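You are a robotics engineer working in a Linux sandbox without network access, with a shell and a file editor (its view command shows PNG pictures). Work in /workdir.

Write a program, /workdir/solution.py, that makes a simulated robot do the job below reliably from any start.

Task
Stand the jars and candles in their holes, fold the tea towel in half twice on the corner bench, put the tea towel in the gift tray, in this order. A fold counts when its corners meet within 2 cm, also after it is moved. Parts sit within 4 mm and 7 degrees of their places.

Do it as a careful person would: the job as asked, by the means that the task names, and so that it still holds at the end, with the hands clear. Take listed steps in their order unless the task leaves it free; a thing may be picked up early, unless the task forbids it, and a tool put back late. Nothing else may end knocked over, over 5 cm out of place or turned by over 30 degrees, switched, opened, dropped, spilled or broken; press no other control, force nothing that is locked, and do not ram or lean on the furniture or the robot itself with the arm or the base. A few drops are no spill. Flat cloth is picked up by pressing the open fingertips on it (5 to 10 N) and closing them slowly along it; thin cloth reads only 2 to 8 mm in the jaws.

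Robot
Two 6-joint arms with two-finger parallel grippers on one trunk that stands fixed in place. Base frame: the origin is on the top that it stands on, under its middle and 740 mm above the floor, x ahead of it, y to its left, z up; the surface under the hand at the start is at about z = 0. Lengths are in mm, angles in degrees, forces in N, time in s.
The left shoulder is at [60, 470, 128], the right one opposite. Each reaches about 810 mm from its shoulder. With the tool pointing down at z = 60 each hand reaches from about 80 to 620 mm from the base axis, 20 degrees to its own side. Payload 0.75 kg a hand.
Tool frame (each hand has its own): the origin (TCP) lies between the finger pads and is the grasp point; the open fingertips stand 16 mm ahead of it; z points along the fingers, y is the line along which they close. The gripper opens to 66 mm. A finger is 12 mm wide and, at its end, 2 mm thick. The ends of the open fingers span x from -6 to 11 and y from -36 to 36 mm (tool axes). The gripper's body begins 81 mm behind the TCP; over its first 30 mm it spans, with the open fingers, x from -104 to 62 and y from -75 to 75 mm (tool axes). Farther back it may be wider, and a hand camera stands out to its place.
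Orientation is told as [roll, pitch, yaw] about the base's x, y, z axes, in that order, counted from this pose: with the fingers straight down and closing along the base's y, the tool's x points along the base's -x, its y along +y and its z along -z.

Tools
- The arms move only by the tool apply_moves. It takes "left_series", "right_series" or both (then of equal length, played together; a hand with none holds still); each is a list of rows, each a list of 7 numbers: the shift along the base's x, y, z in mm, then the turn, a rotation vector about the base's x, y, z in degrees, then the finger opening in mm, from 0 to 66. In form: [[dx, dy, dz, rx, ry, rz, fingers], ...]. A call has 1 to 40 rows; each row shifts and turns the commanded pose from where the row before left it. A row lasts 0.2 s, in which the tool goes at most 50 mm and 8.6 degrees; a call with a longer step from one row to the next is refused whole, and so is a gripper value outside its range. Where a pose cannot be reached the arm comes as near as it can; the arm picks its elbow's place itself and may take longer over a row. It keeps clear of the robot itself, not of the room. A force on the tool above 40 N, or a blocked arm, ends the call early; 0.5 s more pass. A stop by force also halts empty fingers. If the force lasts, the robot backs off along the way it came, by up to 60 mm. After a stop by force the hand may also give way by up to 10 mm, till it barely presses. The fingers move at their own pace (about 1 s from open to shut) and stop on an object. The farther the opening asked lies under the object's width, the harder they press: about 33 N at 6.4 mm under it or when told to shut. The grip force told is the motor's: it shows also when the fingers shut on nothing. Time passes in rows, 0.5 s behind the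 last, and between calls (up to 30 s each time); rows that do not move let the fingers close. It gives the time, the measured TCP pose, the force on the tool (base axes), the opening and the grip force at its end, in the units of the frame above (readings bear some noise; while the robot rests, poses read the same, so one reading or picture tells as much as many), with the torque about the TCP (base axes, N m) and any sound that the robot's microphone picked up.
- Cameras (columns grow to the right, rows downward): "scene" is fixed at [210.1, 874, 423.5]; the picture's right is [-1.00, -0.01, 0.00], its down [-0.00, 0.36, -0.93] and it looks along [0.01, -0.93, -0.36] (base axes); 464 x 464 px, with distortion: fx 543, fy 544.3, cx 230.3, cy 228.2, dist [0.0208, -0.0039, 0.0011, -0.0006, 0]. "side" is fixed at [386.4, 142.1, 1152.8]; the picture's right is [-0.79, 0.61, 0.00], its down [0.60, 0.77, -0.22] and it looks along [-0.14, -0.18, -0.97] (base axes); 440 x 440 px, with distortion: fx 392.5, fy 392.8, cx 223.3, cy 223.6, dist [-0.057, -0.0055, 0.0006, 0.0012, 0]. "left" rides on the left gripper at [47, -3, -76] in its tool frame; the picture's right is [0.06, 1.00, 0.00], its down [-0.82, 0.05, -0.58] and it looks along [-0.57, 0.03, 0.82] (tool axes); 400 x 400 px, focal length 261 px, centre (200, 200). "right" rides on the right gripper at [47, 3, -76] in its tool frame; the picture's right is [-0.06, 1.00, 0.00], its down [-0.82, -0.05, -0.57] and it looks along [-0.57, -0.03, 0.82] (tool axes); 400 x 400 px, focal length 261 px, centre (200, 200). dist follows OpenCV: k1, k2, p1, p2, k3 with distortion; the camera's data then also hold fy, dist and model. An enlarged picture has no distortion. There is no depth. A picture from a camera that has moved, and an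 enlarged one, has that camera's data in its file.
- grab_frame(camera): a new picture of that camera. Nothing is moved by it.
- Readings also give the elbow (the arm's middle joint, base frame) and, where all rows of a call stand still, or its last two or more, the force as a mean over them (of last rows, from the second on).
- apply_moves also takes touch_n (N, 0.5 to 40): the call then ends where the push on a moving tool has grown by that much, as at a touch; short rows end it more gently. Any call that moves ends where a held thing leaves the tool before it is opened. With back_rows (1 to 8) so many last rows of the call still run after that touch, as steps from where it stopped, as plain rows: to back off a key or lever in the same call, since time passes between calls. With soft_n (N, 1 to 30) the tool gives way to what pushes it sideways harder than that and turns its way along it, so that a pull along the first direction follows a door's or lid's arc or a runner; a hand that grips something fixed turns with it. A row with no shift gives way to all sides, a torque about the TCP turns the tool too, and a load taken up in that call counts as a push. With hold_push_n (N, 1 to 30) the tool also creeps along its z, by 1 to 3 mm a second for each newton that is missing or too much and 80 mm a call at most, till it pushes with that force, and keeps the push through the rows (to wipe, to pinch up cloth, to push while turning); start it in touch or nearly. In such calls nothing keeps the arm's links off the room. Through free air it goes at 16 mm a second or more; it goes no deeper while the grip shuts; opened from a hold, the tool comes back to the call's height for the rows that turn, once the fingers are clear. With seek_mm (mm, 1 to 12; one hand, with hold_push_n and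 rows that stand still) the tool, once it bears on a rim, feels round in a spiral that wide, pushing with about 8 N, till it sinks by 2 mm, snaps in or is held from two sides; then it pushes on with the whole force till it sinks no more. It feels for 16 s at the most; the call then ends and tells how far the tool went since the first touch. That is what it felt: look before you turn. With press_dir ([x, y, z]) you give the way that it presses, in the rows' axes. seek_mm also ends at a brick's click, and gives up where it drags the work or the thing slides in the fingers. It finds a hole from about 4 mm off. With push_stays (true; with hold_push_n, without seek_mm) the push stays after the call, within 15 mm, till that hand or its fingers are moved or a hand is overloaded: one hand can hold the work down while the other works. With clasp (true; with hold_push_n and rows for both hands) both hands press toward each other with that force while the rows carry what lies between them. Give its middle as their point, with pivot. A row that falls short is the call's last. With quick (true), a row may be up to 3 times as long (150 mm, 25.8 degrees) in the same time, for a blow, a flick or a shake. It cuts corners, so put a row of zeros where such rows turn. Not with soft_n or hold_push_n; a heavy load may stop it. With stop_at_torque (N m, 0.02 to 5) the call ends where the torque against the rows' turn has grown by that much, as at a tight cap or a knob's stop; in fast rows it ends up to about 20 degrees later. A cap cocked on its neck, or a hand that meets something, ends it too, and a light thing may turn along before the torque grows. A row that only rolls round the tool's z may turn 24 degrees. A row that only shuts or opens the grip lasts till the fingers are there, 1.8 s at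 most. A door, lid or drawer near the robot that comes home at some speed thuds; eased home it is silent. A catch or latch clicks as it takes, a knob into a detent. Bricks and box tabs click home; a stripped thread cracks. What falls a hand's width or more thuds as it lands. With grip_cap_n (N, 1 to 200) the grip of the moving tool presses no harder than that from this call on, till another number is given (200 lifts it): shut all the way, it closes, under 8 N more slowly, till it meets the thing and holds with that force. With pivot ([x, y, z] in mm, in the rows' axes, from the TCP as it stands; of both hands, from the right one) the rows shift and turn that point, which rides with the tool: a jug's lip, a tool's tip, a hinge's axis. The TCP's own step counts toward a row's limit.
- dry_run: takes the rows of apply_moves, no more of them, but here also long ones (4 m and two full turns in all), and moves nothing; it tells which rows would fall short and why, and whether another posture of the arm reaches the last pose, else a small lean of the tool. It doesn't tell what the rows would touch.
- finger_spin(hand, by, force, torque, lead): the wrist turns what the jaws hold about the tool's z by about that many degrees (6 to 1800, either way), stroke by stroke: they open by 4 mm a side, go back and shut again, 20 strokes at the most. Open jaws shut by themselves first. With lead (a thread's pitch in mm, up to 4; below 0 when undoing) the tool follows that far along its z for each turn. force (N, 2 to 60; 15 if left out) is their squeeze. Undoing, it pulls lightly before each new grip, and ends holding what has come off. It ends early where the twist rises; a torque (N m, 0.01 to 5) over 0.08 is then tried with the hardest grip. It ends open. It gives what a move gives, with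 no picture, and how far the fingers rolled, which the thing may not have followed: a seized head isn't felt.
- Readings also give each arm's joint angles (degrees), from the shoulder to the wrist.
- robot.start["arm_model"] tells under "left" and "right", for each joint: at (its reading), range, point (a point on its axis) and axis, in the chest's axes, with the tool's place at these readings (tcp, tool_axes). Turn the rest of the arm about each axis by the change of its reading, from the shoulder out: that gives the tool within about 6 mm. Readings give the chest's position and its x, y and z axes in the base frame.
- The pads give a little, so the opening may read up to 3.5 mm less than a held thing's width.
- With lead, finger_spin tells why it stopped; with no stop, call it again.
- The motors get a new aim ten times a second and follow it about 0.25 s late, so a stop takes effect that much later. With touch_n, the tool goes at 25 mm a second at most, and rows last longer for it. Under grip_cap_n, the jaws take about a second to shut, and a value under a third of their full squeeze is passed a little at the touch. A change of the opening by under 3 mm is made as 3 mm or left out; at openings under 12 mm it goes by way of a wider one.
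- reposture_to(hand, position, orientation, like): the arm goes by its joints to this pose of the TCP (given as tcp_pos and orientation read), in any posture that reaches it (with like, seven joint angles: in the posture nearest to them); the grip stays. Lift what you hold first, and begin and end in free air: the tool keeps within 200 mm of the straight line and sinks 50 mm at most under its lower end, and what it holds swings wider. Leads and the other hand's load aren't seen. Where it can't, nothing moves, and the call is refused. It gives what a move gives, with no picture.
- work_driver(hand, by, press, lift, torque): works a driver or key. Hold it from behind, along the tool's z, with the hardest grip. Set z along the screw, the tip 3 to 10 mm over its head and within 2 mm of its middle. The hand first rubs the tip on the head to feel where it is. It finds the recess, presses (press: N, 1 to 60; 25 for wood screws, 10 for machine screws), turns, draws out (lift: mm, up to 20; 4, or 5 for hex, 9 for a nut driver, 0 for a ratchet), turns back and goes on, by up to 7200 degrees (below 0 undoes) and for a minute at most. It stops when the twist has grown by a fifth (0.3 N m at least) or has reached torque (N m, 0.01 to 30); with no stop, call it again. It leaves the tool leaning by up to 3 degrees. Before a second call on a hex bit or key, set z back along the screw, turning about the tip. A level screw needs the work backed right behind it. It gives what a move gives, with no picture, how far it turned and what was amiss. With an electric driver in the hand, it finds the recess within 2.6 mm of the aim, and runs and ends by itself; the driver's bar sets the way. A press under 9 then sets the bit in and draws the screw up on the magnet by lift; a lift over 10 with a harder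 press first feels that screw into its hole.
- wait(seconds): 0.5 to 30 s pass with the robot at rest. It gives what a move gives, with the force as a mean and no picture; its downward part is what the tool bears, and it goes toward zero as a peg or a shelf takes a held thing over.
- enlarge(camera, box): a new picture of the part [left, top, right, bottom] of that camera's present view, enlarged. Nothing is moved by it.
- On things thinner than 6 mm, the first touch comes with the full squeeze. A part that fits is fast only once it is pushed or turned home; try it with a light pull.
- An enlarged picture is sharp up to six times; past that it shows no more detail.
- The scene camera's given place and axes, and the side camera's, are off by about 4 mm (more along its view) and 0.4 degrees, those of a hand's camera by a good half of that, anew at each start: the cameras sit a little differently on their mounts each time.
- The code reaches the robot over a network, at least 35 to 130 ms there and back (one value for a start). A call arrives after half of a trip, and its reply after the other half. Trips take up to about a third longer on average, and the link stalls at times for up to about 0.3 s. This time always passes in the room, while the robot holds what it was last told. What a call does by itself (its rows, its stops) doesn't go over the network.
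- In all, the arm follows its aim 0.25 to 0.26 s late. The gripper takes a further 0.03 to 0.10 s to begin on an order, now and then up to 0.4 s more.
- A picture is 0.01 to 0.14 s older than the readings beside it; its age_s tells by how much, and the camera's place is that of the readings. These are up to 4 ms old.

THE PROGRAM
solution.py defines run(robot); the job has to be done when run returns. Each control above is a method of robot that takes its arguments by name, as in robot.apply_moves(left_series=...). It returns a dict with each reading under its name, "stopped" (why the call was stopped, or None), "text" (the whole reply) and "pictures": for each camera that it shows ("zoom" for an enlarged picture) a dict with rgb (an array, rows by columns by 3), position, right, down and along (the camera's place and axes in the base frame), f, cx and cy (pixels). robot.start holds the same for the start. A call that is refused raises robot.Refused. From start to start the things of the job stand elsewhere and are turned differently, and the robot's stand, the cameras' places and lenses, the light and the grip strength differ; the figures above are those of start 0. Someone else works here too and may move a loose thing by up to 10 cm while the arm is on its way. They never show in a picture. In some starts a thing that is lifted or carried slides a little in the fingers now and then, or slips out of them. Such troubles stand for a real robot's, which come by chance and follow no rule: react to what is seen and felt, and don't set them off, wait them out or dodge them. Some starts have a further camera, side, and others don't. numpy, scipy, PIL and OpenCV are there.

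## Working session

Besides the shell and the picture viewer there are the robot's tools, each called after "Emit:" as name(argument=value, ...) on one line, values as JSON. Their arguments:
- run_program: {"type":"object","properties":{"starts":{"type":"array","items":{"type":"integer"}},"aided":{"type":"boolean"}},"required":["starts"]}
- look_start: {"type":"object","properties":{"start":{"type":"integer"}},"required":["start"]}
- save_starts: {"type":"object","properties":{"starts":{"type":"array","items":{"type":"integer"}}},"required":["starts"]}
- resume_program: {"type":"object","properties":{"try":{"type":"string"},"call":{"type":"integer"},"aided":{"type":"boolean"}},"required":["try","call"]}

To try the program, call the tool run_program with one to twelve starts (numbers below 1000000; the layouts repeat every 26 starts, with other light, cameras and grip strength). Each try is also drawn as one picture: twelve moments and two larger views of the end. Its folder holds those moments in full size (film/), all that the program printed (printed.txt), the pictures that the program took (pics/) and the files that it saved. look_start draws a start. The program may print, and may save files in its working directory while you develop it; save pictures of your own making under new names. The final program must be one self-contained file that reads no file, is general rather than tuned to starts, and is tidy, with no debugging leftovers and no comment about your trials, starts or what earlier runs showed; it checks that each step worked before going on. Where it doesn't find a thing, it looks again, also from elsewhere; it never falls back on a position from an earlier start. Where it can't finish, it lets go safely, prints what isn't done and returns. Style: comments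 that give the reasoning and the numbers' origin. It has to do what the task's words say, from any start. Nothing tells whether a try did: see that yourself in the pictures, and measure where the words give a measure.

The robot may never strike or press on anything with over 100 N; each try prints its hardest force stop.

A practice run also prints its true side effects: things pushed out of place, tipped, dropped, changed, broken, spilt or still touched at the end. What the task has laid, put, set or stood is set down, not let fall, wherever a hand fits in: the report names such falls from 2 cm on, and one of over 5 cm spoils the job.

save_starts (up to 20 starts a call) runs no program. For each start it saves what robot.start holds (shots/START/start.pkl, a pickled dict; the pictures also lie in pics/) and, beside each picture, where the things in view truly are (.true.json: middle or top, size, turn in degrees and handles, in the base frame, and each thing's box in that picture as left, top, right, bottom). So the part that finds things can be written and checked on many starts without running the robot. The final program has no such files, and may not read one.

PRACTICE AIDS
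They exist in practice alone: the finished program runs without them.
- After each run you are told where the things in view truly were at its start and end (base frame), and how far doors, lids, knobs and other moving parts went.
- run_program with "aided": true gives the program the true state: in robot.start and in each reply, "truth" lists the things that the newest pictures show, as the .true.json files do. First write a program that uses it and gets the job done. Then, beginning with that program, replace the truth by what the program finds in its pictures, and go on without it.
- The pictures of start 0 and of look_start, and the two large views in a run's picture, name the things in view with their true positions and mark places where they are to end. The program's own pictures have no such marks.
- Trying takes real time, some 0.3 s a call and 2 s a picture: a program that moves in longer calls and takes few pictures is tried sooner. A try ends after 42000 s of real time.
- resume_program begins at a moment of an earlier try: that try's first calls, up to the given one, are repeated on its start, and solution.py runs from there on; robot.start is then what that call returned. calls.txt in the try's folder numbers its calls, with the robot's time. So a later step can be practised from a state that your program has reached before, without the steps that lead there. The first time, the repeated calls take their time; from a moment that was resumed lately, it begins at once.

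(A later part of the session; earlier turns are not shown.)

```bash
cd /workdir; cat src/10_core.py src/15_bias.py
```

```text
from itertools import combinations, product

import numpy as np
import cv2
from scipy import ndimage
from scipy.optimize import least_squares, linear_sum_assignment
from scipy.spatial.transform import Rotation, Slerp

# All lengths are in mm, all angles in degrees, all places in the base frame.

LEFT, RIGHT = "left", "right"
HANDS = (LEFT, RIGHT)
SIDE = {LEFT: 1, RIGHT: -1}
OTHER = {LEFT: RIGHT, RIGHT: LEFT}
UP = np.array([0.0, 0.0, 1.0])


class Trouble(Exception):
    """A step did not work, and trying it again did not help."""


# ---------------------------------------------------------------- geometry

def vec(*parts):
    return np.hstack(parts).astype(float)


def norm(v):
    return float(np.linalg.norm(v))


def unit(v):
    return np.asarray(v, float) / max(norm(v), 1e-9)


def wrap(angle):
    return (angle + 180.0) % 360.0 - 180.0


def heading(v):
    return float(np.degrees(np.arctan2(v[1], v[0])))


def toward(angle):
    return np.array([np.cos(np.radians(angle)), np.sin(np.radians(angle)), 0.0])


def turn(rotvec):
    return cv2.Rodrigues(np.radians(np.asarray(rotvec, float)))[0]


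def rotvec(matrix):
    return Rotation.from_matrix(matrix).as_rotvec(degrees=True)


def turn_y(angle):
    return turn([0, angle, 0])


def turn_z(angle):
    return turn([0, 0, angle])


FINGERS_DOWN = np.diag([-1.0, 1.0, -1.0])


def tool_axes(yaw, lean=0.0):
    """Tool axes with the hand camera facing `yaw` and the fingers leaning that way by `lean`.

    The lean is about the closing line, so both fingertips stay at one height."""
    return turn_z(yaw) @ turn_y(-lean) @ FINGERS_DOWN


# ---------------------------------------------------------------- arm kinematics

# From robot.start["arm_model"]: the elbow lies 300 mm along and 60 mm ahead of the upper arm,
# the wrist's middle 300 mm beyond it and the TCP 200 mm beyond that.
SHOULDER = {hand: vec(60, 470 * SIDE[hand], 128) for hand in HANDS}
UPPER_ARM, FOREARM, HAND_LENGTH = vec(60, 0, 300), 300.0, 200.0
FINGERTIP = 16.0
# The joints' ranges with a margin. The shoulder leans back by 28 degrees at most, which keeps
# the elbow off the wall and the cabinet; the wrist stays off its singular straight posture.
JOINT_LOW = vec(-40, -28, 19, -110, 12, -168)
JOINT_HIGH = vec(115, 67, 160, 110, 122, 168)


def links(hand, q):
    """The axes of each link, and the places of elbow, wrist and TCP, at joint angles q."""
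    s = -SIDE[hand]
    frames = [turn_z(s * q[0])]
    for step in (turn_y(q[1]), turn_y(q[2]), turn_z(s * q[3]), turn_y(q[4]), turn_z(s * q[5])):
        frames.append(frames[-1] @ step)
    elbow = SHOULDER[hand] + frames[1] @ UPPER_ARM
    wrist = elbow + FOREARM * frames[2][:, 2]
    return frames, elbow, wrist, wrist + HAND_LENGTH * frames[5][:, 2]


def joints(hand, place, axes):
    """Joint angles (elbow up) for a TCP pose; beyond reach, those of the stretched arm."""
    s = -SIDE[hand]
    w = place - HAND_LENGTH * axes[:, 2] - SHOULDER[hand]
    upper = norm(UPPER_ARM)
    bend = np.arccos(np.clip((w @ w - upper ** 2 - FOREARM ** 2) / (2 * upper * FOREARM), -1, 1))
    rise = np.arctan2(np.hypot(w[0], w[1]), w[2]) - np.arctan2(
        FOREARM * np.sin(bend), upper + FOREARM * np.cos(bend))
    q1 = np.degrees(rise - np.arctan2(UPPER_ARM[0], UPPER_ARM[2]))
    pitch = np.degrees(rise + bend)
    m = (turn_z(heading(w)) @ turn_y(pitch)).T @ axes
    return vec(s * heading(w), q1, pitch - q1, s * heading(m[:, 2]),
               np.degrees(np.arccos(np.clip(m[2, 2], -1, 1))), s * heading((-m[2, 0], m[2, 1])))


def joint_margin(hand, place, axes):
    """Degrees left to the nearest end of a joint's range; below 0 if out of reach."""
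    q = joints(hand, place, axes)
    return float(min((q - JOINT_LOW).min(), (JOINT_HIGH - q).min()))


def joint_lag(hand, q):
    """How far each joint's command stands from the joint: by weight, and either way by friction.

    Fitted to resting readings: both grow with the lever of the links that a joint carries."""
    frames, *places = links(hand, q)
    elbow, wrist, tcp = ((place - SHOULDER[hand]) @ frames[0][:, 0] / 400 for place in places)
    outer = 0.77 * wrist + 0.23 * tcp
    sag = vec(0, 0.45 * elbow + 0.9 * outer, 0.55 * (outer - elbow), 0, 0, 0)
    return -sag, vec(0.1, 0.42, 0.1, 0.06, 0.2, 0.08) + vec(0, 0.47, 0.8, 0, 0, 0) * abs(sag)


# The hand as balls (x, y, z, radius) in tool axes, from the given sizes and from pictures:
# fingertips, fingers, rail, motor, hand camera, the wide mount opposite to it, and wrist.
HAND_BALLS = np.array([[3, 0, 0, 16], [-5, 20, -35, 32], [-5, -20, -35, 32], [-10, 55, -75, 38],
                       [-10, -55, -75, 38], [-12, 0, -80, 38], [-15, 0, -115, 42], [48, 0, -78, 18],
                       [-65, 0, -120, 25], [-100, 0, -110, 28], [0, 0, -160, 45], [0, 0, -200, 45]], float)
# The trunk: a post 100 mm high, and a mast that leans back from it.
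TRUNK_BALLS = np.array([[0, 0, z, 52] for z in (10, 45, 80)] + [[-0.3 * z, 0, 100 + z, 28] for z in range(30, 500, 35)])


def arm_balls(hand, place, axes):
    _, elbow, wrist, _ = links(hand, joints(hand, place, axes))
    forearm = [vec(wrist + share * (elbow - wrist), 35) for share in np.linspace(0.15, 1, 7)]
    return np.vstack([np.c_[place + HAND_BALLS[:, :3] @ axes.T, HAND_BALLS[:, 3]], forearm])


def ball_gap(these, those):
    return float((np.linalg.norm(these[:, None, :3] - those[:, :3], axis=2) - these[:, 3:] - those[:, 3]).min())


def clearance(poses):
    """The least gap that arms in these poses leave to each other and to the trunk."""
    balls = [arm_balls(hand, *pose) for hand, pose in poses.items()]
    return min(ball_gap(these, those) for these, those in combinations(balls + [TRUNK_BALLS], 2))


# ---------------------------------------------------------------- the arms' hidden errors

def cross_matrix(v):
    return np.cross(np.eye(3), v)


class PoseBias:
    """The difference between where an arm reads its hand and where the hand truly is.

    Each link, and the arm's foot, may sit a little turned and shifted. That gives 63 terms:
    21 that turn the hand, 21 that shift it and 21 that shift it through the links' levers."""

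    SPREAD = vec([1.1] * 21, [1.8] * 21, [0.3] * 21)

    def __init__(self, hand):
        self.hand = hand
        self.terms = np.zeros(len(self.SPREAD))

    def effect(self, place, axes):
        """The matrix that takes the terms to the hand's turn and shift at this pose."""
        frames, elbow, wrist, tcp = links(self.hand, joints(self.hand, place, axes))
        frames = [np.eye(3)] + frames
        pivots = [SHOULDER[self.hand]] * 3 + [elbow] + [wrist] * 3
        levers = [np.radians(cross_matrix(pivot - tcp)) @ frame for pivot, frame in zip(pivots, frames)]
        none = np.zeros((3, 21))
        return np.block([[np.hstack(frames), none, none], [none, np.hstack(frames), np.hstack(levers)]])

    def true_pose(self, place, axes):
        error = self.effect(place, axes) @ self.terms
        return place + error[3:], turn(error[:3]) @ axes

    def read_pose(self, place, axes):
        pose = place, axes
        for _ in range(2):
            error = self.effect(*pose) @ self.terms
            pose = place - error[3:], turn(-error[:3]) @ axes
        return pose
```

```bash
cd /workdir; cat src/20_motion.py src/30_picture.py
```

```text
# ---------------------------------------------------------------- moving

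ROW_TIME, ROW_TURN, MAX_ROWS = 0.2, 7.8, 40
PARK = vec(300, 330, 280)


class Arm:
    """One arm: its last reading, and how far each joint's command stands ahead of it (its play).

    The command itself is never told. For each joint, a Kalman filter over the play and the
    friction's size learns both from where the free arm comes to rest."""

    def __init__(self, hand):
        self.hand = hand
        self.play, self.friction = np.zeros(6), np.ones(6)
        self.doubt = np.tile(np.diag([1.0, 0.25 ** 2]), (6, 1, 1))
        self.asked_opening = None
        self.bias = PoseBias(hand)

    def read(self, reply):
        get = lambda name: reply[f"{self.hand}_{name}"]
        self.read_place = vec(get("tcp_pos"))
        self.read_axes = Rotation.from_euler("xyz", get("orientation"), degrees=True).as_matrix() @ FINGERS_DOWN
        self.force = vec(get("wrist_force"))
        self.opening = get("opening")
        self.grip = get("grasp_force")
        if self.asked_opening is None:
            self.asked_opening = 0.0 if self.grip > 5 else min(self.opening, 66.0)

    @property
    def pose(self):
        return self.bias.true_pose(self.read_place, self.read_axes)

    @property
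    def place(self):
        return self.pose[0]

    @property
    def axes(self):
        return self.pose[1]

    def command(self, q):
        frames, _, _, tcp = links(self.hand, q + joint_lag(self.hand, q)[0] + self.play)
        return tcp, frames[5]

    def rows(self, poses, opening):
        """Rows that take the arm through `poses` (as read), with the joints' lag allowed for."""
        q = joints(self.hand, self.read_place, self.read_axes)
        place, axes = self.command(q)
        rows, play = [], self.play
        for pose in poses:
            next_q = joints(self.hand, *pose)
            friction = joint_lag(self.hand, next_q)[1] * self.friction
            self.play = np.clip(self.play + 5 * (next_q - q), -friction, friction)
            next_place, next_axes = self.command(next_q)
            rows.append(vec(next_place - place, rotvec(next_axes @ axes.T), opening).tolist())
            q, place, axes = next_q, next_place, next_axes
        self.play = play
        return rows

    def moved(self, rows, reply, bearing):
        """Takes a move's reply; what the rows asked and the joints did not follow is their play."""
        before = expected = joints(self.hand, self.read_place, self.read_axes)
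        place, axes = self.command(before)
        for row in rows:
            place, axes = place + row[:3], turn(row[3:6]) @ axes
            asked = joints(self.hand, place, axes)
            weight, friction = joint_lag(self.hand, expected)
            way = np.clip((asked - weight - expected) / (friction * self.friction), -1, 1)
            expected = asked - weight - way * friction * self.friction
        self.read(reply)
        self.asked_opening = rows[-1][6]
        q = joints(self.hand, self.read_place, self.read_axes)
        weight, friction = joint_lag(self.hand, q)
        self.play = asked - q - weight
        if reply["stopped"]:
            self.play = np.clip(-weight, -friction, friction)
        elif not bearing:
            self.doubt[:, 0, 0] += (0.15 * friction) ** 2 * (abs(q - before).sum() / 20 + 0.1)
            for j in range(6):
                if abs(q[j] - before[j]) > 0.08 and abs(way[j]) > 0.9:
                    self.learn_play(j, np.sign(way[j]) * friction[j])
                elif abs(self.play[j]) > friction[j] * self.friction[j]:
                    self.learn_play(j, np.sign(self.play[j]) * friction[j])

    def learn_play(self, j, edge):
        """Joint j was dragged along, so its play is truly at this edge of the friction's band."""
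        slopes, noise = vec(1, edge), (0.3 * abs(edge) + 0.02) ** 2
        surprise = self.play[j] - edge * self.friction[j]
        if surprise ** 2 > 6 * (slopes @ self.doubt[j] @ slopes + noise):
            # The robot has shifted the command by itself, as it does to keep up a push.
            self.doubt[j, 0, 0] += 25 * surprise ** 2
        gain = self.doubt[j] @ slopes / (slopes @ self.doubt[j] @ slopes + noise)
        self.doubt[j] -= np.outer(gain, slopes @ self.doubt[j])
        self.play[j] -= gain[0] * surprise
        self.friction[j] = np.clip(self.friction[j] + gain[1] * surprise, 0.4, 1.8)


class Body:
    """Moves the two arms along straight lines between true poses."""

    def __init__(self, robot):
        self.robot = robot
        self.arm = {hand: Arm(hand) for hand in HANDS}
        for arm in self.arm.values():
            arm.read(robot.start)

    def apply(self, series, bearing=False, **options):
        """Plays rows for one hand or both; gives why they were stopped, or None.

        `bearing` tells that the move ends against something, which says nothing about friction."""
        parts = np.max([[np.ceil(max(norm(row[:3]) / 49.5, norm(row[3:6]) / 8.5, 1)) for row in rows]
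                        for rows in series.values()], axis=0).astype(int).tolist()
        series = {hand: [[v / n for v in row[:6]] + row[6:] for row, n in zip(rows, parts) for _ in range(n)]
                  for hand, rows in series.items()}
        count = len(next(iter(series.values())))
        for first in range(0, count, MAX_ROWS):
            part = {hand: rows[first:first + MAX_ROWS] for hand, rows in series.items()}
            reply = self.robot.apply_moves(**{f"{hand}_series": rows for hand, rows in part.items()}, **options)
            for hand, arm in self.arm.items():
                if hand in part:
                    arm.moved(part[hand], reply, bearing or "hold_push_n" in options)
                else:
                    arm.read(reply)
            self.reply = reply
            if reply["stopped"]:
                return reply["stopped"]
        return None

    def follow(self, paths, speed=220.0, opening=None, rest=1, **options):
        """Takes each hand in `paths` through its list of (place, axes), the hands in step."""
        knots = {}
        for hand, path in paths.items():
            arm = self.arm[hand]
            places, axes = zip((arm.read_place, arm.read_axes), *(arm.bias.read_pose(*pose) for pose in path))
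            knots[hand] = np.array(places), Rotation.from_matrix(np.array(axes))
        length = np.max([np.maximum(np.linalg.norm(np.diff(places, axis=0), axis=1) / (speed * ROW_TIME),
                                    np.degrees((turns[1:] * turns[:-1].inv()).magnitude()) / ROW_TURN)
                         for places, turns in knots.values()], axis=0)
        times = vec(0, np.cumsum(np.maximum(length, 1e-3)))
        ticks = np.linspace(0, times[-1], int(np.ceil(times[-1])) + 1)[1:]
        series = {}
        for hand, (places, turns) in knots.items():
            arm = self.arm[hand]
            poses = zip(np.array([np.interp(ticks, times, column) for column in places.T]).T,
                        Slerp(times, turns)(ticks).as_matrix())
            asked = arm.asked_opening if opening is None else opening
            series[hand] = arm.rows(poses, asked) + [[0] * 6 + [asked]] * rest
        return self.apply(series, **options)

    def move(self, hand, place, axes=None, **options):
        axes = self.arm[hand].axes if axes is None else axes
        return self.follow({hand: [(vec(place), axes)]}, **options)

    def travel(self, goals, height=150.0, rest=1, **options):
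        """Moves to the poses in `goals`, not sideways below `height`.

        Up there the joints go straight to their goal, so no joint leaves its range on the way."""
        paths = {}
        for hand, goal in goals.items():
            ends = [(vec(place[:2], max(place[2], height)), axes) for place, axes in (self.arm[hand].pose, goal)]
            floor = min(place[2] for place, _ in ends)
            between = [links(hand, q) for q in np.linspace(*(joints(hand, *end) for end in ends), 14)[1:-1]]
            between = [(vec(tcp[:2], max(tcp[2], floor)), frames[5]) for frames, _, _, tcp in between]
            paths[hand] = [ends[0]] + between + [ends[1], goal]
        return self.follow(paths, rest=rest, **options)

    def park(self, hands=HANDS, **options):
        return self.travel({hand: (PARK * [1, SIDE[hand], 1], tool_axes(0)) for hand in hands}, **options)

    def settle(self, goals, tolerance=2.0, tries=3, **options):
        """Moves to the poses in `goals` and takes up what the soft joints leave over."""
        for _ in range(tries):
            stopped = self.follow({hand: [pose] for hand, pose in goals.items()}, rest=1, **options)
            goals = {hand: pose for hand, pose in goals.items()
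                     if norm(self.arm[hand].place - pose[0]) > tolerance}
            if stopped or not goals:
                return stopped
        return None

    def shift(self, shifts, rows=1, **options):
        """Shifts the command as it stands, as is needed while a hand bears on something."""
        return self.apply({hand: [vec(vec(by) / rows, 0, 0, 0, self.arm[hand].asked_opening).tolist()] * rows
                           for hand, by in shifts.items()}, **options)

    def fingers(self, hands, openings, **options):
        return self.apply({hand: [[0] * 6 + [float(o)] for o in openings] for hand in hands}, **options)


# ---------------------------------------------------------------- pictures

def blur(image, sigma):
    return cv2.GaussianBlur(image.astype(np.float32), (0, 0), sigma)


def sample(image, pixels, outside=0.0):
    """The image's values at the (column, row) pairs in `pixels`."""
    shape = pixels.shape[:-1]
    flat = np.nan_to_num(pixels.reshape(-1, 2), nan=-9.0)
    return ndimage.map_coordinates(image, flat.T[::-1], order=1, cval=outside, output=float).reshape(shape)


def disc(radius):
    return cv2.getStructuringElement(cv2.MORPH_ELLIPSE, (2 * int(radius) + 1,) * 2)


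def grow(mask, radius):
    return cv2.dilate(mask.astype(np.uint8), disc(radius)) > 0


def shrink(mask, radius):
    return cv2.erode(mask.astype(np.uint8), disc(radius)) > 0


class Lens:
    """A pinhole camera; the columns of `axes` are its right, down and along."""

    def __init__(self, place, axes, focal, centre):
        self.place, self.axes, self.focal, self.centre = place, axes, focal, centre

    def moved(self, change):
        """This camera turned about itself by change[:3] and shifted by change[3:]."""
        return Lens(self.place + change[3:], turn(change[:3]) @ self.axes, self.focal, self.centre)

    def pixels(self, points):
        seen = (points - self.place) @ self.axes
        depth = np.where(seen[..., 2:] > 1, seen[..., 2:], np.nan)
        return self.focal * seen[..., :2] / depth + self.centre

    def rays(self, pixels):
        flat = (np.asarray(pixels, float) - self.centre) / self.focal
        return np.concatenate([flat, np.ones_like(flat[..., :1])], -1) @ self.axes.T

    def on_level(self, pixels, height):
        """Where the pixels' rays meet the level plane at that height."""
        rays = self.rays(pixels)
        return self.place + rays * (height - self.place[2]) / np.minimum(rays[..., 2:], -1e-6)


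class Plan:
    """A level grid over part of the bench: x runs along its columns, y along its rows."""

    def __init__(self, low, high, step):
        self.low, self.step = vec(low[:2]), step
        self.xy = np.dstack(np.meshgrid(np.arange(low[0], high[0], step), np.arange(low[1], high[1], step)))
        self.shape = self.xy.shape[:2]

    def points(self, height):
        return np.dstack([self.xy, np.full(self.shape, float(height))])

    def draw(self, lens, image, height):
        """A picture's channel as it would look from above if all lay at that height."""
        at = np.nan_to_num(lens.pixels(self.points(height)), nan=-9.0).astype(np.float32)
        return cv2.remap(image.astype(np.float32), at[..., 0], at[..., 1], cv2.INTER_LINEAR)

    def cell(self, points):
        return (np.asarray(points)[..., :2] - self.low) / self.step

    def place(self, cells):
        return np.asarray(cells) * self.step + self.low


# One finger's outline as the hand camera sees it, in tool axes, with the jaws shut; measured
# in pictures: its flank, its end and its inner edge. The hull encloses all of it that shows.
FINGER_OUTLINE = np.array([[11.7, 4.0, 4.0], [8.8, 0.2, 16.0], [-1.4, 0.2, 16.0], [-9.0, 2.4, -4.0]])
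FINGER_HULL = np.array([[10, -0.5, 17], [-2.5, -0.5, 17], [10, 3, 17], [-33, 7, -62], [22, 4, -30],
                        [23, 25, -30], [-33, 36, -62]], float)


class Picture:
    """A hand camera's picture with its true pose and its colours told apart.

    Colours are logarithms of channel ratios, counted from the bench's own tint, so that they
    depend neither on shade nor on the camera's colour cast. Measured this way, `warmth` (red to
    blue) is -0.1 on the towel's white, 0 on the bench, 0.2 on the board and 0.7 on the tray;
    `yellow` (green to blue, less red to green) is 0 on all these, 0.5 on wax, over 0.7 on
    lids and below -0.5 on red."""

    def __init__(self, hand, rgb, lens, tool, opening, tint=None):
        self.hand, self.lens, self.tool = hand, lens, tool
        self.rgb = rgb.astype(np.float32)
        self.free = ~self.fingers(opening)
        log = np.log(blur(self.rgb, 0.9) + 3)
        ratios = np.dstack([log[..., 0] - log[..., 1], log[..., 1] - log[..., 2]])
        self.tint = self.bench_tint(ratios) if tint is None else tint
        red, green = np.moveaxis(ratios - self.tint, -1, 0).astype(np.float32)
        self.warmth, self.yellow, self.redness = red + green, green - red, red
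        self.light = blur(self.rgb[..., :2].mean(2), 0.6)

    def fingers(self, opening):
        place, axes = self.tool
        mask = np.zeros(self.rgb.shape[:2], np.uint8)
        for side in (1, -1):
            corners = (FINGER_HULL + [0, opening / 2, 0]) * [1, side, 1]
            pixels = self.lens.pixels(corners @ axes.T + place)
            cv2.fillConvexPoly(mask, cv2.convexHull(np.round(pixels).astype(np.int32)), 1)
        return mask > 0

    def bench_tint(self, ratios):
        """The commonest pale, warm tint among the pixels that fall on the bench."""
        rows, columns = np.indices(self.free.shape)
        spots = self.lens.on_level(np.dstack([columns, rows]), 0)
        use = self.free & (self.rgb.min(2) > 45) & (abs(spots[..., 0] - 280) < 300) & (abs(spots[..., 1]) < 560)
        counts, reds, greens = np.histogram2d(*ratios[use].T, bins=110, range=[[-0.2, 0.24], [-0.1, 0.34]])
        peak = np.unravel_index(blur(counts, 4).argmax(), counts.shape)
        return vec(reds[peak[0]], greens[peak[1]]) + 0.002

    @property
    def wood(self):
        return self.free & (self.warmth > 0.38) & (abs(self.yellow - 0.04) < 0.2) & (self.light > 12)

    @property
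    def bench(self):
        return self.free & (abs(self.warmth - 0.02) < 0.07) & (abs(self.yellow) < 0.1) & (self.light > 35)

    @property
    def gold(self):
        # A lid's highlight runs over the red channel's range, and so looks less warm than it is.
        warm = (self.redness > -0.12) & (self.warmth > 0.5) | (self.rgb[..., 0] > 240)
        return (self.free | (self.light > 30)) & (self.yellow > 0.28) & warm

    @property
    def goldness(self):
        """Linear in the pixel's mix, like `woodiness`: 0 on bench and wood, above 0 on wax and lids."""
        red, green, blue = np.moveaxis(blur(self.rgb, 0.6), -1, 0)
        excess = green - np.sqrt(red * blue) * np.exp((self.tint[1] - self.tint[0]) / 2)
        return np.clip(excess, 0, 25) * ((self.redness > -0.2) | (red > 240))

    @property
    def woodiness(self):
        """Linear in the pixel's mix, so that it places edges truly: 0 on the bench, however shaded."""
        return blur(self.rgb[..., 0] - self.rgb[..., 2] * np.exp(self.tint.sum()), 0.6)


def find_edges(image, pixels, normals, span, floor):
    """Along each normal, the offset within `span` pixels where the image rises most steeply."""
    offsets = np.arange(-span, span + 0.01, 0.25)
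    line = pixels[:, None] + offsets[:, None] * normals[:, None]
    rise = (sample(image, line + 0.8 * normals[:, None], np.nan)
            - sample(image, line - 0.8 * normals[:, None], np.nan))
    best = np.nan_to_num(rise, nan=-1e9).argmax(1)
    steepest = rise[np.arange(len(best)), best]
    return offsets[best], (steepest > floor) & (best > 0) & (best < len(offsets) - 1) & ~np.isnan(rise).any(1)


def fit_edges(outline, measure, start, spread, spans):
    """Fits a model's parameters so that its outline lies on the picture's edges.

    outline(x) gives the outline's pixels and those of points just beside them, along the
    outline and across it; measure(pixels, normals, span) gives offsets and their validity;
    `spread` is how far each parameter may be expected from `start`.
    Gives the parameters, their information matrix and which points lie on an edge."""
    x = vec(start)
    for span in spans:
        pixels, along, across = outline(x)
        normals = (along - pixels)[:, ::-1] * [1, -1]
        normals /= np.linalg.norm(normals, axis=1, keepdims=True) + 1e-9
        normals *= np.sign(((across - pixels) * normals).sum(1))[:, None]
        offsets, valid = measure(pixels, normals, span)
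        edges = (pixels + offsets[:, None] * normals)[valid]

        def misfit(x):
            return np.nan_to_num(((outline(x)[0][valid] - edges) * normals[valid]).sum(1))

        scale = max(0.5, span / 5)
        for _ in range(4):
            error = misfit(x)
            slopes = np.array([misfit(x + d) - error for d in np.diag(np.full(len(x), 1e-2))]).T / 1e-2
            weighted = slopes.T / (scale ** 2 + error ** 2)
            information = weighted @ slopes
            prior = np.diag(1 / vec(spread) ** 2)
            x = x - np.linalg.solve(information + prior, weighted @ error + prior @ (x - start))
    valid[valid] = abs(misfit(x)) < 1.0
    return x, information, valid


def camera_offset(picture):
    """How far the camera sits from its told place on the hand (tool axes), from the open fingers."""
    place, axes = picture.tool
    points, along, across = [], [], []
    for side in (1, -1):
        corners = (FINGER_OUTLINE + [0, 33, 0]) * [1, side, 1]
        for a, b, outward in zip(corners, corners[1:], ([0, 0, 1], [0, -side, 0], [0, -side, 0])):
            for share in np.linspace(0.15, 0.85, 12):
                points.append(a + share * (b - a))
                along.append(unit(b - a))
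                across.append(outward)
    points, along, across = (np.array(v) @ axes.T for v in (points, along, across))
    points = points + place

    def outline(offset):
        lens = picture.lens.moved(vec(0, 0, 0, axes @ offset))
        return lens.pixels(points), lens.pixels(points + along), lens.pixels(points + across)

    # The fingers are dark and without colour: all else is brighter in at least one channel.
    bright = np.minimum(blur(picture.rgb.max(2), 0.6), 130)
    offset, _, on_edge = fit_edges(outline, lambda *at: find_edges(bright, *at, floor=8),
                                   np.zeros(3), [3, 3, 3], (16, 10, 5, 3))
    return offset, on_edge.mean()
```

```bash
cd /workdir; cat src/40_tray.py src/45_eyes.py src/50_survey.py
```

```text
# ---------------------------------------------------------------- the gift tray

# Measured in pictures, in the tray's own frame: x across it, y toward the holes.
TRAY_HALF, TRAY_TOP, TRAY_FLOOR = vec(128, 155), 24.0, 6.0
BAY_MIDDLE, BAY_HALF = vec(0, -57), vec(120, 90)
JAR, CANDLE = "jar", "candle"
HOLE_RADIUS = {JAR: 19.5, CANDLE: 11.5}
HOLES = [(kind, vec(x, y)) for kind, y in ((JAR, 122), (CANDLE, 62)) for x in (-75, 0, 75)]


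def box_sides(middle, half, count):
    """Points along a rectangle's sides and the outward normal at each."""
    points, normals = [], []
    for normal in ((1, 0), (0, 1), (-1, 0), (0, -1)):
        for share in np.linspace(-0.95, 0.95, count):
            points.append(middle + half * (vec(normal) + share * vec(normal[::-1])))
            normals.append(normal)
    return np.array(points), np.array(normals, float)


def circle(count):
    angles = np.linspace(0, 2 * np.pi, count, endpoint=False)
    return np.stack([np.cos(angles), np.sin(angles)], 1)


def raised(points, height):
    points = np.asarray(points, float)
    return np.concatenate([points[..., :2], np.broadcast_to(height, points.shape[:-1])[..., None]], -1)


class Tray:
    """The tray's pose on the bench: x, y and yaw."""

    def __init__(self, pose):
        self.pose = vec(pose)

    def to_base(self, points, height):
        return raised(points, height) @ turn_z(self.pose[2]).T + vec(self.pose[:2], 0)

    def to_own(self, points):
        return ((raised(points, 0) - vec(self.pose[:2], 0)) @ turn_z(self.pose[2]))[..., :2]

    def distance(self, points):
        """Level distance from the tray's outline; below 0 inside."""
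        return box_distance(self.to_own(points), TRAY_HALF)


def box_distance(points, half):
    beyond = abs(points) - half
    return np.linalg.norm(np.maximum(beyond, 0), axis=-1) + np.minimum(beyond.max(-1), 0)


def search_tray(picture):
    """Rough tray poses, best first: its outline must hold the wood, and its holes be dark."""
    plan = Plan((-80, -860), (800, 300), 4.0)
    wood = plan.draw(picture.lens, picture.wood, TRAY_TOP)
    bench = plan.draw(picture.lens, picture.bench, TRAY_TOP)
    if wood.sum() * plan.step ** 2 < 12000:
        return []
    light = plan.draw(picture.lens, np.log(picture.light + 5), TRAY_TOP)
    usual = blur(light * wood, 7) / (blur(wood, 7) + 1e-3)
    dark = blur(np.clip(usual - light, -0.1, 0.5) * (wood > 0.9), 1.0)
    reach = 56
    pattern = Plan((-reach * plan.step,) * 2, ((reach + 1) * plan.step,) * 2, plan.step)
    found = []
    for yaw in range(0, 360, 4):
        own = Tray((0, 0, yaw)).to_own(pattern.xy)
        rim = box_distance(own, TRAY_HALF)
        bay = box_distance(own - BAY_MIDDLE, BAY_HALF)
        holes = np.min([np.linalg.norm(own - at, axis=2) - HOLE_RADIUS[kind] for kind, at in HOLES], axis=0)
        shaded = 1.0 * (holes < 0) + 0.5 * ((bay < 0) & (bay > -12)) - 0.25 * ((holes > 3) & (bay > 3) & (rim < 0))
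        score = sum(cv2.matchTemplate(image, weight.astype(np.float32), cv2.TM_CCORR)
                    for image, weight in ((wood - bench, rim < 0), (dark, 12 * shaded)))
        _, best, _, cell = cv2.minMaxLoc(score)
        found.append((best, vec(plan.place(vec(cell) + reach), yaw)))
    found.sort(key=lambda entry: -entry[0])
    distinct = []
    for _, pose in found:
        if all(abs(wrap(pose[2] - other[2])) > 40 for other in distinct):
            distinct.append(pose)
    return distinct[:4]


def fit_tray(picture, tray, spread, spans, start=np.zeros(6)):
    """The camera's turn and shift that lay the tray's outline and holes on the picture's edges.

    Gives that change, its information matrix, the number of points that lie on an edge, and
    their share of those that are in view."""
    ring = circle(32)
    inner = [box_sides(BAY_MIDDLE, BAY_HALF, 20)] + [(at + HOLE_RADIUS[kind] * ring, ring) for kind, at in HOLES]
    outer, outward = box_sides(0, TRAY_HALF, 24)
    # Where the camera faces a side of the tray, the outline against the bench is its foot.
    facing = ((tray.to_own(picture.lens.place) - outer) * outward).sum(1) > 0
    own = np.vstack([outer] + [points for points, _ in inner])
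    normals = np.vstack([-outward] + [normals for _, normals in inner])
    is_outer = np.arange(len(own)) < len(outer)
    heights = np.full(len(own), TRAY_TOP)
    heights[:len(outer)][facing] = 0
    points = [tray.to_base(own + step, heights) for step in (0, normals[:, ::-1] * [1, -1], normals)]
    wood, woodiness = picture.wood, picture.woodiness
    red = blur(picture.rgb[..., 0], 0.6)
    plain = grow(wood, 1) | grow(picture.free & (abs(picture.warmth - 0.1) < 0.15), 2) & picture.free
    in_view = np.zeros(len(own), bool)

    def outline(change):
        lens = picture.lens.moved(change)
        return [lens.pixels(p) for p in points]

    def measure(pixels, across, span):
        offsets, valid = find_edges(red, pixels, across, span, 5)
        offsets[is_outer], valid[is_outer] = find_edges(woodiness, pixels[is_outer], across[is_outer], span, 10)
        before, behind = (pixels + (offsets + step)[:, None] * across for step in (-3, 3))
        clear = (sample(wood, behind) > 0.9) & (np.where(is_outer, sample(plain, before), sample(wood, before)) > 0.9)
        in_view[:] = (sample(wood | picture.bench, pixels - 3 * across) > 0.9) & (
            sample(wood | picture.bench, pixels + 3 * across) > 0.9)
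        return offsets, valid & clear

    change, information, on_edge = fit_edges(outline, measure, start, spread, spans)
    return change, information, int(on_edge.sum()), (on_edge & in_view).sum() / max(in_view.sum(), 1)


class Survey:
    """A Kalman filter over both arms' hidden errors and the tray's pose, fed by views of the tray."""

    # What the model of the arms leaves unexplained in one view: degrees, then mm.
    VIEW_NOISE = np.diag(vec([0.15] * 3, [0.6] * 3) ** 2)

    def __init__(self, body):
        self.bias = {hand: body.arm[hand].bias for hand in HANDS}
        self.tray = None
        self.covariance = np.diag(vec(PoseBias.SPREAD, PoseBias.SPREAD, 0, 0, 0) ** 2)

    def loosen_tray(self, shift, yaw):
        self.covariance[-3:, -3:] += np.diag(vec(shift, shift, yaw) ** 2)

    def restart_tray(self, pose):
        self.tray = Tray(pose)
        self.covariance[-3:], self.covariance[:, -3:] = 0, 0
        self.loosen_tray(60, 20)

    def slopes(self, picture):
        """How the camera's pose, taken relative to the tray, follows the filter's state."""
        size = len(PoseBias.SPREAD)
        effect = self.bias[picture.hand].effect(*picture.read_pose)
        effect[3:] += np.radians(cross_matrix(picture.tool[0] - picture.lens.place)) @ effect[:3]
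        slopes = np.zeros((6, len(self.covariance)))
        first = HANDS.index(picture.hand) * size
        slopes[:, first:first + size] = effect
        slopes[3:5, -3:-1] = -np.eye(2)
        slopes[:, -1] = -vec(UP, np.radians(np.cross(UP, picture.lens.place - vec(self.tray.pose[:2], 0))))
        return slopes

    def doubt(self, picture):
        slopes = self.slopes(picture)
        return slopes @ self.covariance @ slopes.T + self.VIEW_NOISE

    def surprise(self, picture, change, information):
        return float(change @ np.linalg.solve(self.doubt(picture) + self.noise(information), change))

    @staticmethod
    def noise(information):
        # Neighbouring edge points err together, so they are worth less than their number.
        return np.linalg.inv(information / 3 + np.diag(1 / vec([8] * 3, [80] * 3) ** 2))

    def learn(self, picture, change, information):
        slopes = self.slopes(picture)
        gain = self.covariance @ slopes.T @ np.linalg.inv(self.doubt(picture) + self.noise(information))
        self.covariance -= gain @ slopes @ self.covariance
        self.covariance = (self.covariance + self.covariance.T) / 2
        step = gain @ change
        for hand, terms in zip(HANDS, np.split(step[:-3], 2)):
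            self.bias[hand].terms += terms
        self.tray.pose += step[-3:]


# ---------------------------------------------------------------- the hand cameras

CAMERA_PLACE = {LEFT: vec(47, -3, -76), RIGHT: vec(47, 3, -76)}
# The middle of what the open fingers leave clear in a hand camera's picture, in tool axes.
CLEAR_VIEW = unit(vec(-0.38, 0, 0.92))


def looking_at(hand, eye, target, facing):
    """The tool pose with the camera at `eye` and `target` in clear view, its far side toward `facing`."""
    axes = tool_axes(facing)
    now, wanted = axes @ CLEAR_VIEW, unit(target - eye)
    axes = turn(unit(np.cross(now, wanted)) * np.degrees(np.arccos(np.clip(now @ wanted, -1, 1)))) @ axes
    return eye - axes @ CAMERA_PLACE[hand], axes


class Eyes:
    """Takes the hand cameras' pictures, and keeps the tray and the arms' errors up to date by them."""

    def __init__(self, body):
        self.body, self.robot = body, body.robot
        self.survey = Survey(body)
        self.mount, self.room, self.tint = {}, {}, dict.fromkeys(HANDS)
        for hand in HANDS:
            shot = self.robot.start["pictures"][hand]
            told = Rotation.from_matrix(np.array([shot["right"], shot["down"], shot["along"]]).T).as_matrix()
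            self.mount[hand] = [CAMERA_PLACE[hand].copy(), body.arm[hand].read_axes.T @ told]
            picture = self.picture(hand, shot)
            self.measure_mount(picture)
            clear = np.pad(~picture.fingers(66), 1)
            self.room[hand] = (ndimage.distance_transform_edt(clear) - ndimage.distance_transform_edt(~clear))[1:-1, 1:-1]

    @property
    def tray(self):
        return self.survey.tray

    def measure_mount(self, picture):
        offset, share = camera_offset(picture)
        if share > 0.7:
            self.mount[picture.hand][0] += offset
        return share > 0.7

    def lens(self, hand, tool, shot):
        (place, axes), (mount_place, mount_axes) = tool, self.mount[hand]
        return Lens(place + axes @ mount_place, axes @ mount_axes, shot["f"], vec(shot["cx"], shot["cy"]))

    def picture(self, hand, shot):
        arm = self.body.arm[hand]
        picture = Picture(hand, shot["rgb"], self.lens(hand, arm.pose, shot), arm.pose, arm.opening, self.tint[hand])
        picture.shot, picture.read_pose = shot, (arm.read_place, arm.read_axes)
        return picture

    def refresh(self, picture):
        picture.tool = self.body.arm[picture.hand].bias.true_pose(*picture.read_pose)
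        picture.lens = self.lens(picture.hand, picture.tool, picture.shot)

    def look(self, hand, points=None, margin=0.0):
        """A new picture; with `points`, enlarged to hold them and `margin` mm around them."""
        if points is not None:
            shot = self.robot.start["pictures"][hand]
            size = shot["rgb"].shape[0]
            lens = self.lens(hand, self.body.arm[hand].pose, shot)
            around = np.reshape(points, (-1, 1, 3)) + margin * raised(circle(8), 0)
            pixels = np.clip(np.nan_to_num(lens.pixels(around.reshape(-1, 3))), 0, size)
            low, high = pixels.min(0), pixels.max(0)
            side = int(np.clip((high - low).max(), size / 5, size))
            left, top = np.clip((low + high - side) / 2, 0, size - side).astype(int).tolist()
            if side < 0.9 * size:
                reply = self.robot.enlarge(camera=hand, box=[left, top, left + side, top + side])
                return self.picture(hand, reply["pictures"]["zoom"])
        return self.picture(hand, self.robot.grab_frame(camera=hand)["pictures"][hand])

    def room_in_view(self, hand, pose, points):
        """How many pixels the worst of `points` would lie clear of the open fingers and the picture's rim."""
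        lens = self.lens(hand, pose, self.robot.start["pictures"][hand])
        return sample(self.room[hand], lens.pixels(np.array(points)), -300.0).min()

    def look_at_tray(self, hand):
        corners = TRAY_HALF * [[1, 1], [1, -1], [-1, -1], [-1, 1]]
        return self.look(hand, self.tray.to_base(corners, TRAY_TOP), 40)

    def track_tray(self, picture, least=60):
        """Learns from a picture that shows the tray where it is expected; says whether it did."""
        spread = np.sqrt(np.diag(self.survey.doubt(picture)))
        fit = lambda start: fit_tray(picture, self.tray, 3 * spread + [1, 1, 1, 5, 5, 5], (12, 9, 6, 4, 2.5), start)
        best = fit(np.zeros(6))
        if best[3] < 0.9:
            best = max(best, fit(self.aim_at_tray(picture, self.tray)), key=lambda result: result[2])
        change, information, count, share = best
        if count < least or share < 0.62 or self.survey.surprise(picture, change, information) > 40:
            return False
        self.survey.learn(picture, change, information)
        self.refresh(picture)
        return True

    @staticmethod
    def aim_at_tray(picture, tray):
        """The camera's turn that best lays the tray's outline over the wood in the picture."""
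        own = Plan(-TRAY_HALF + 4, TRAY_HALF, 10.0).xy.reshape(-1, 2)
        points = tray.to_base(own, TRAY_TOP)
        rim, outward = box_sides(0, TRAY_HALF, 20)
        around = tray.to_base(rim + 14 * outward, TRAY_TOP / 2)
        wood = blur(1.0 * picture.wood - picture.bench, 1.5)

        def score(turned):
            lens = picture.lens.moved(vec(picture.lens.axes @ turned, 0, 0, 0))
            return sample(wood, lens.pixels(points)).sum() - 2 * sample(wood, lens.pixels(around)).sum()

        best = np.zeros(3)
        for step, count in ((2.0, 4), (0.7, 2)):
            steps = step * np.arange(-count, count + 1)
            best = max((best + (a, b, c) for a in steps for b in steps for c in (-1.5 * step, 0, 1.5 * step)), key=score)
        return vec(picture.lens.axes @ best, 0, 0, 0)

    def find_tray(self, picture):
        """Looks for the tray anywhere in the picture; says whether it was found."""
        fits = []
        for pose in search_tray(picture):
            _, _, count, share = fit = fit_tray(picture, Tray(pose), [3, 3, 3, 25, 25, 12], (12, 9, 6, 4, 2.5))
            if count > 90 and share > 0.68:
                fits.append((count * share ** 2, pose, fit))
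        if not fits:
            return False
        _, pose, (change, information, _, _) = max(fits, key=lambda entry: entry[0])
        self.survey.restart_tray(pose)
        self.survey.learn(picture, change, information)
        self.refresh(picture)
        return True


# ---------------------------------------------------------------- finding the tray and the arms' errors

# Places of the camera, and rolls of the wrist, from which each hand looks at the tray. They
# spread over the postures in which the hand will work.
SURVEY_VIEWS = {
    RIGHT: [((330, -330, 300), 80), ((250, -230, 260), 0), ((330, -200, 300), -80), ((240, -120, 300), -130)],
    LEFT: [((300, 180, 330), -100), ((380, 60, 300), -50), ((270, 30, 220), 0), ((380, 60, 300), 60),
           ((280, 160, 300), 110)]}
OVERVIEWS = [((270, -330, 380), 0), ((250, -200, 380), 0), ((270, -450, 380), 0), ((330, -300, 330), -40)]


def view_pose(hand, eye, target, roll):
    """The reachable way of looking at `target` from near `eye` with the wrist nearest to `roll`."""
    for pull in (0, 0.15, 0.3, 0.5):
        nearer = eye + pull * vec((target - eye)[:2], 0)
        poses = [looking_at(hand, nearer, target, facing) for facing in range(0, 360, 10)]
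        poses = [pose for pose in poses if joint_margin(hand, *pose) > 3]
        if poses:
            return min(poses, key=lambda pose: abs(joints(hand, *pose)[5] - roll))
    return None


def locate_tray(body, eyes):
    for place, yaw in OVERVIEWS:
        body.travel({RIGHT: (vec(place), tool_axes(yaw))}, opening=66)
        picture = eyes.look(RIGHT)
        if eyes.tint[RIGHT] is None:
            eyes.tint[RIGHT] = picture.tint
        if eyes.find_tray(picture):
            return
    raise Trouble("the gift tray is not to be seen")


def survey_arms(body, eyes):
    body.park([LEFT], opening=66)
    eyes.tint[LEFT] = eyes.look(LEFT).tint
    locate_tray(body, eyes)
    for hand in (RIGHT, LEFT):
        for eye, roll in SURVEY_VIEWS[hand]:
            pose = view_pose(hand, vec(eye), vec(eyes.tray.pose[:2], TRAY_TOP), roll)
            if pose is not None:
                body.travel({hand: pose})
                eyes.track_tray(eyes.look_at_tray(hand))
        body.park([hand])
```

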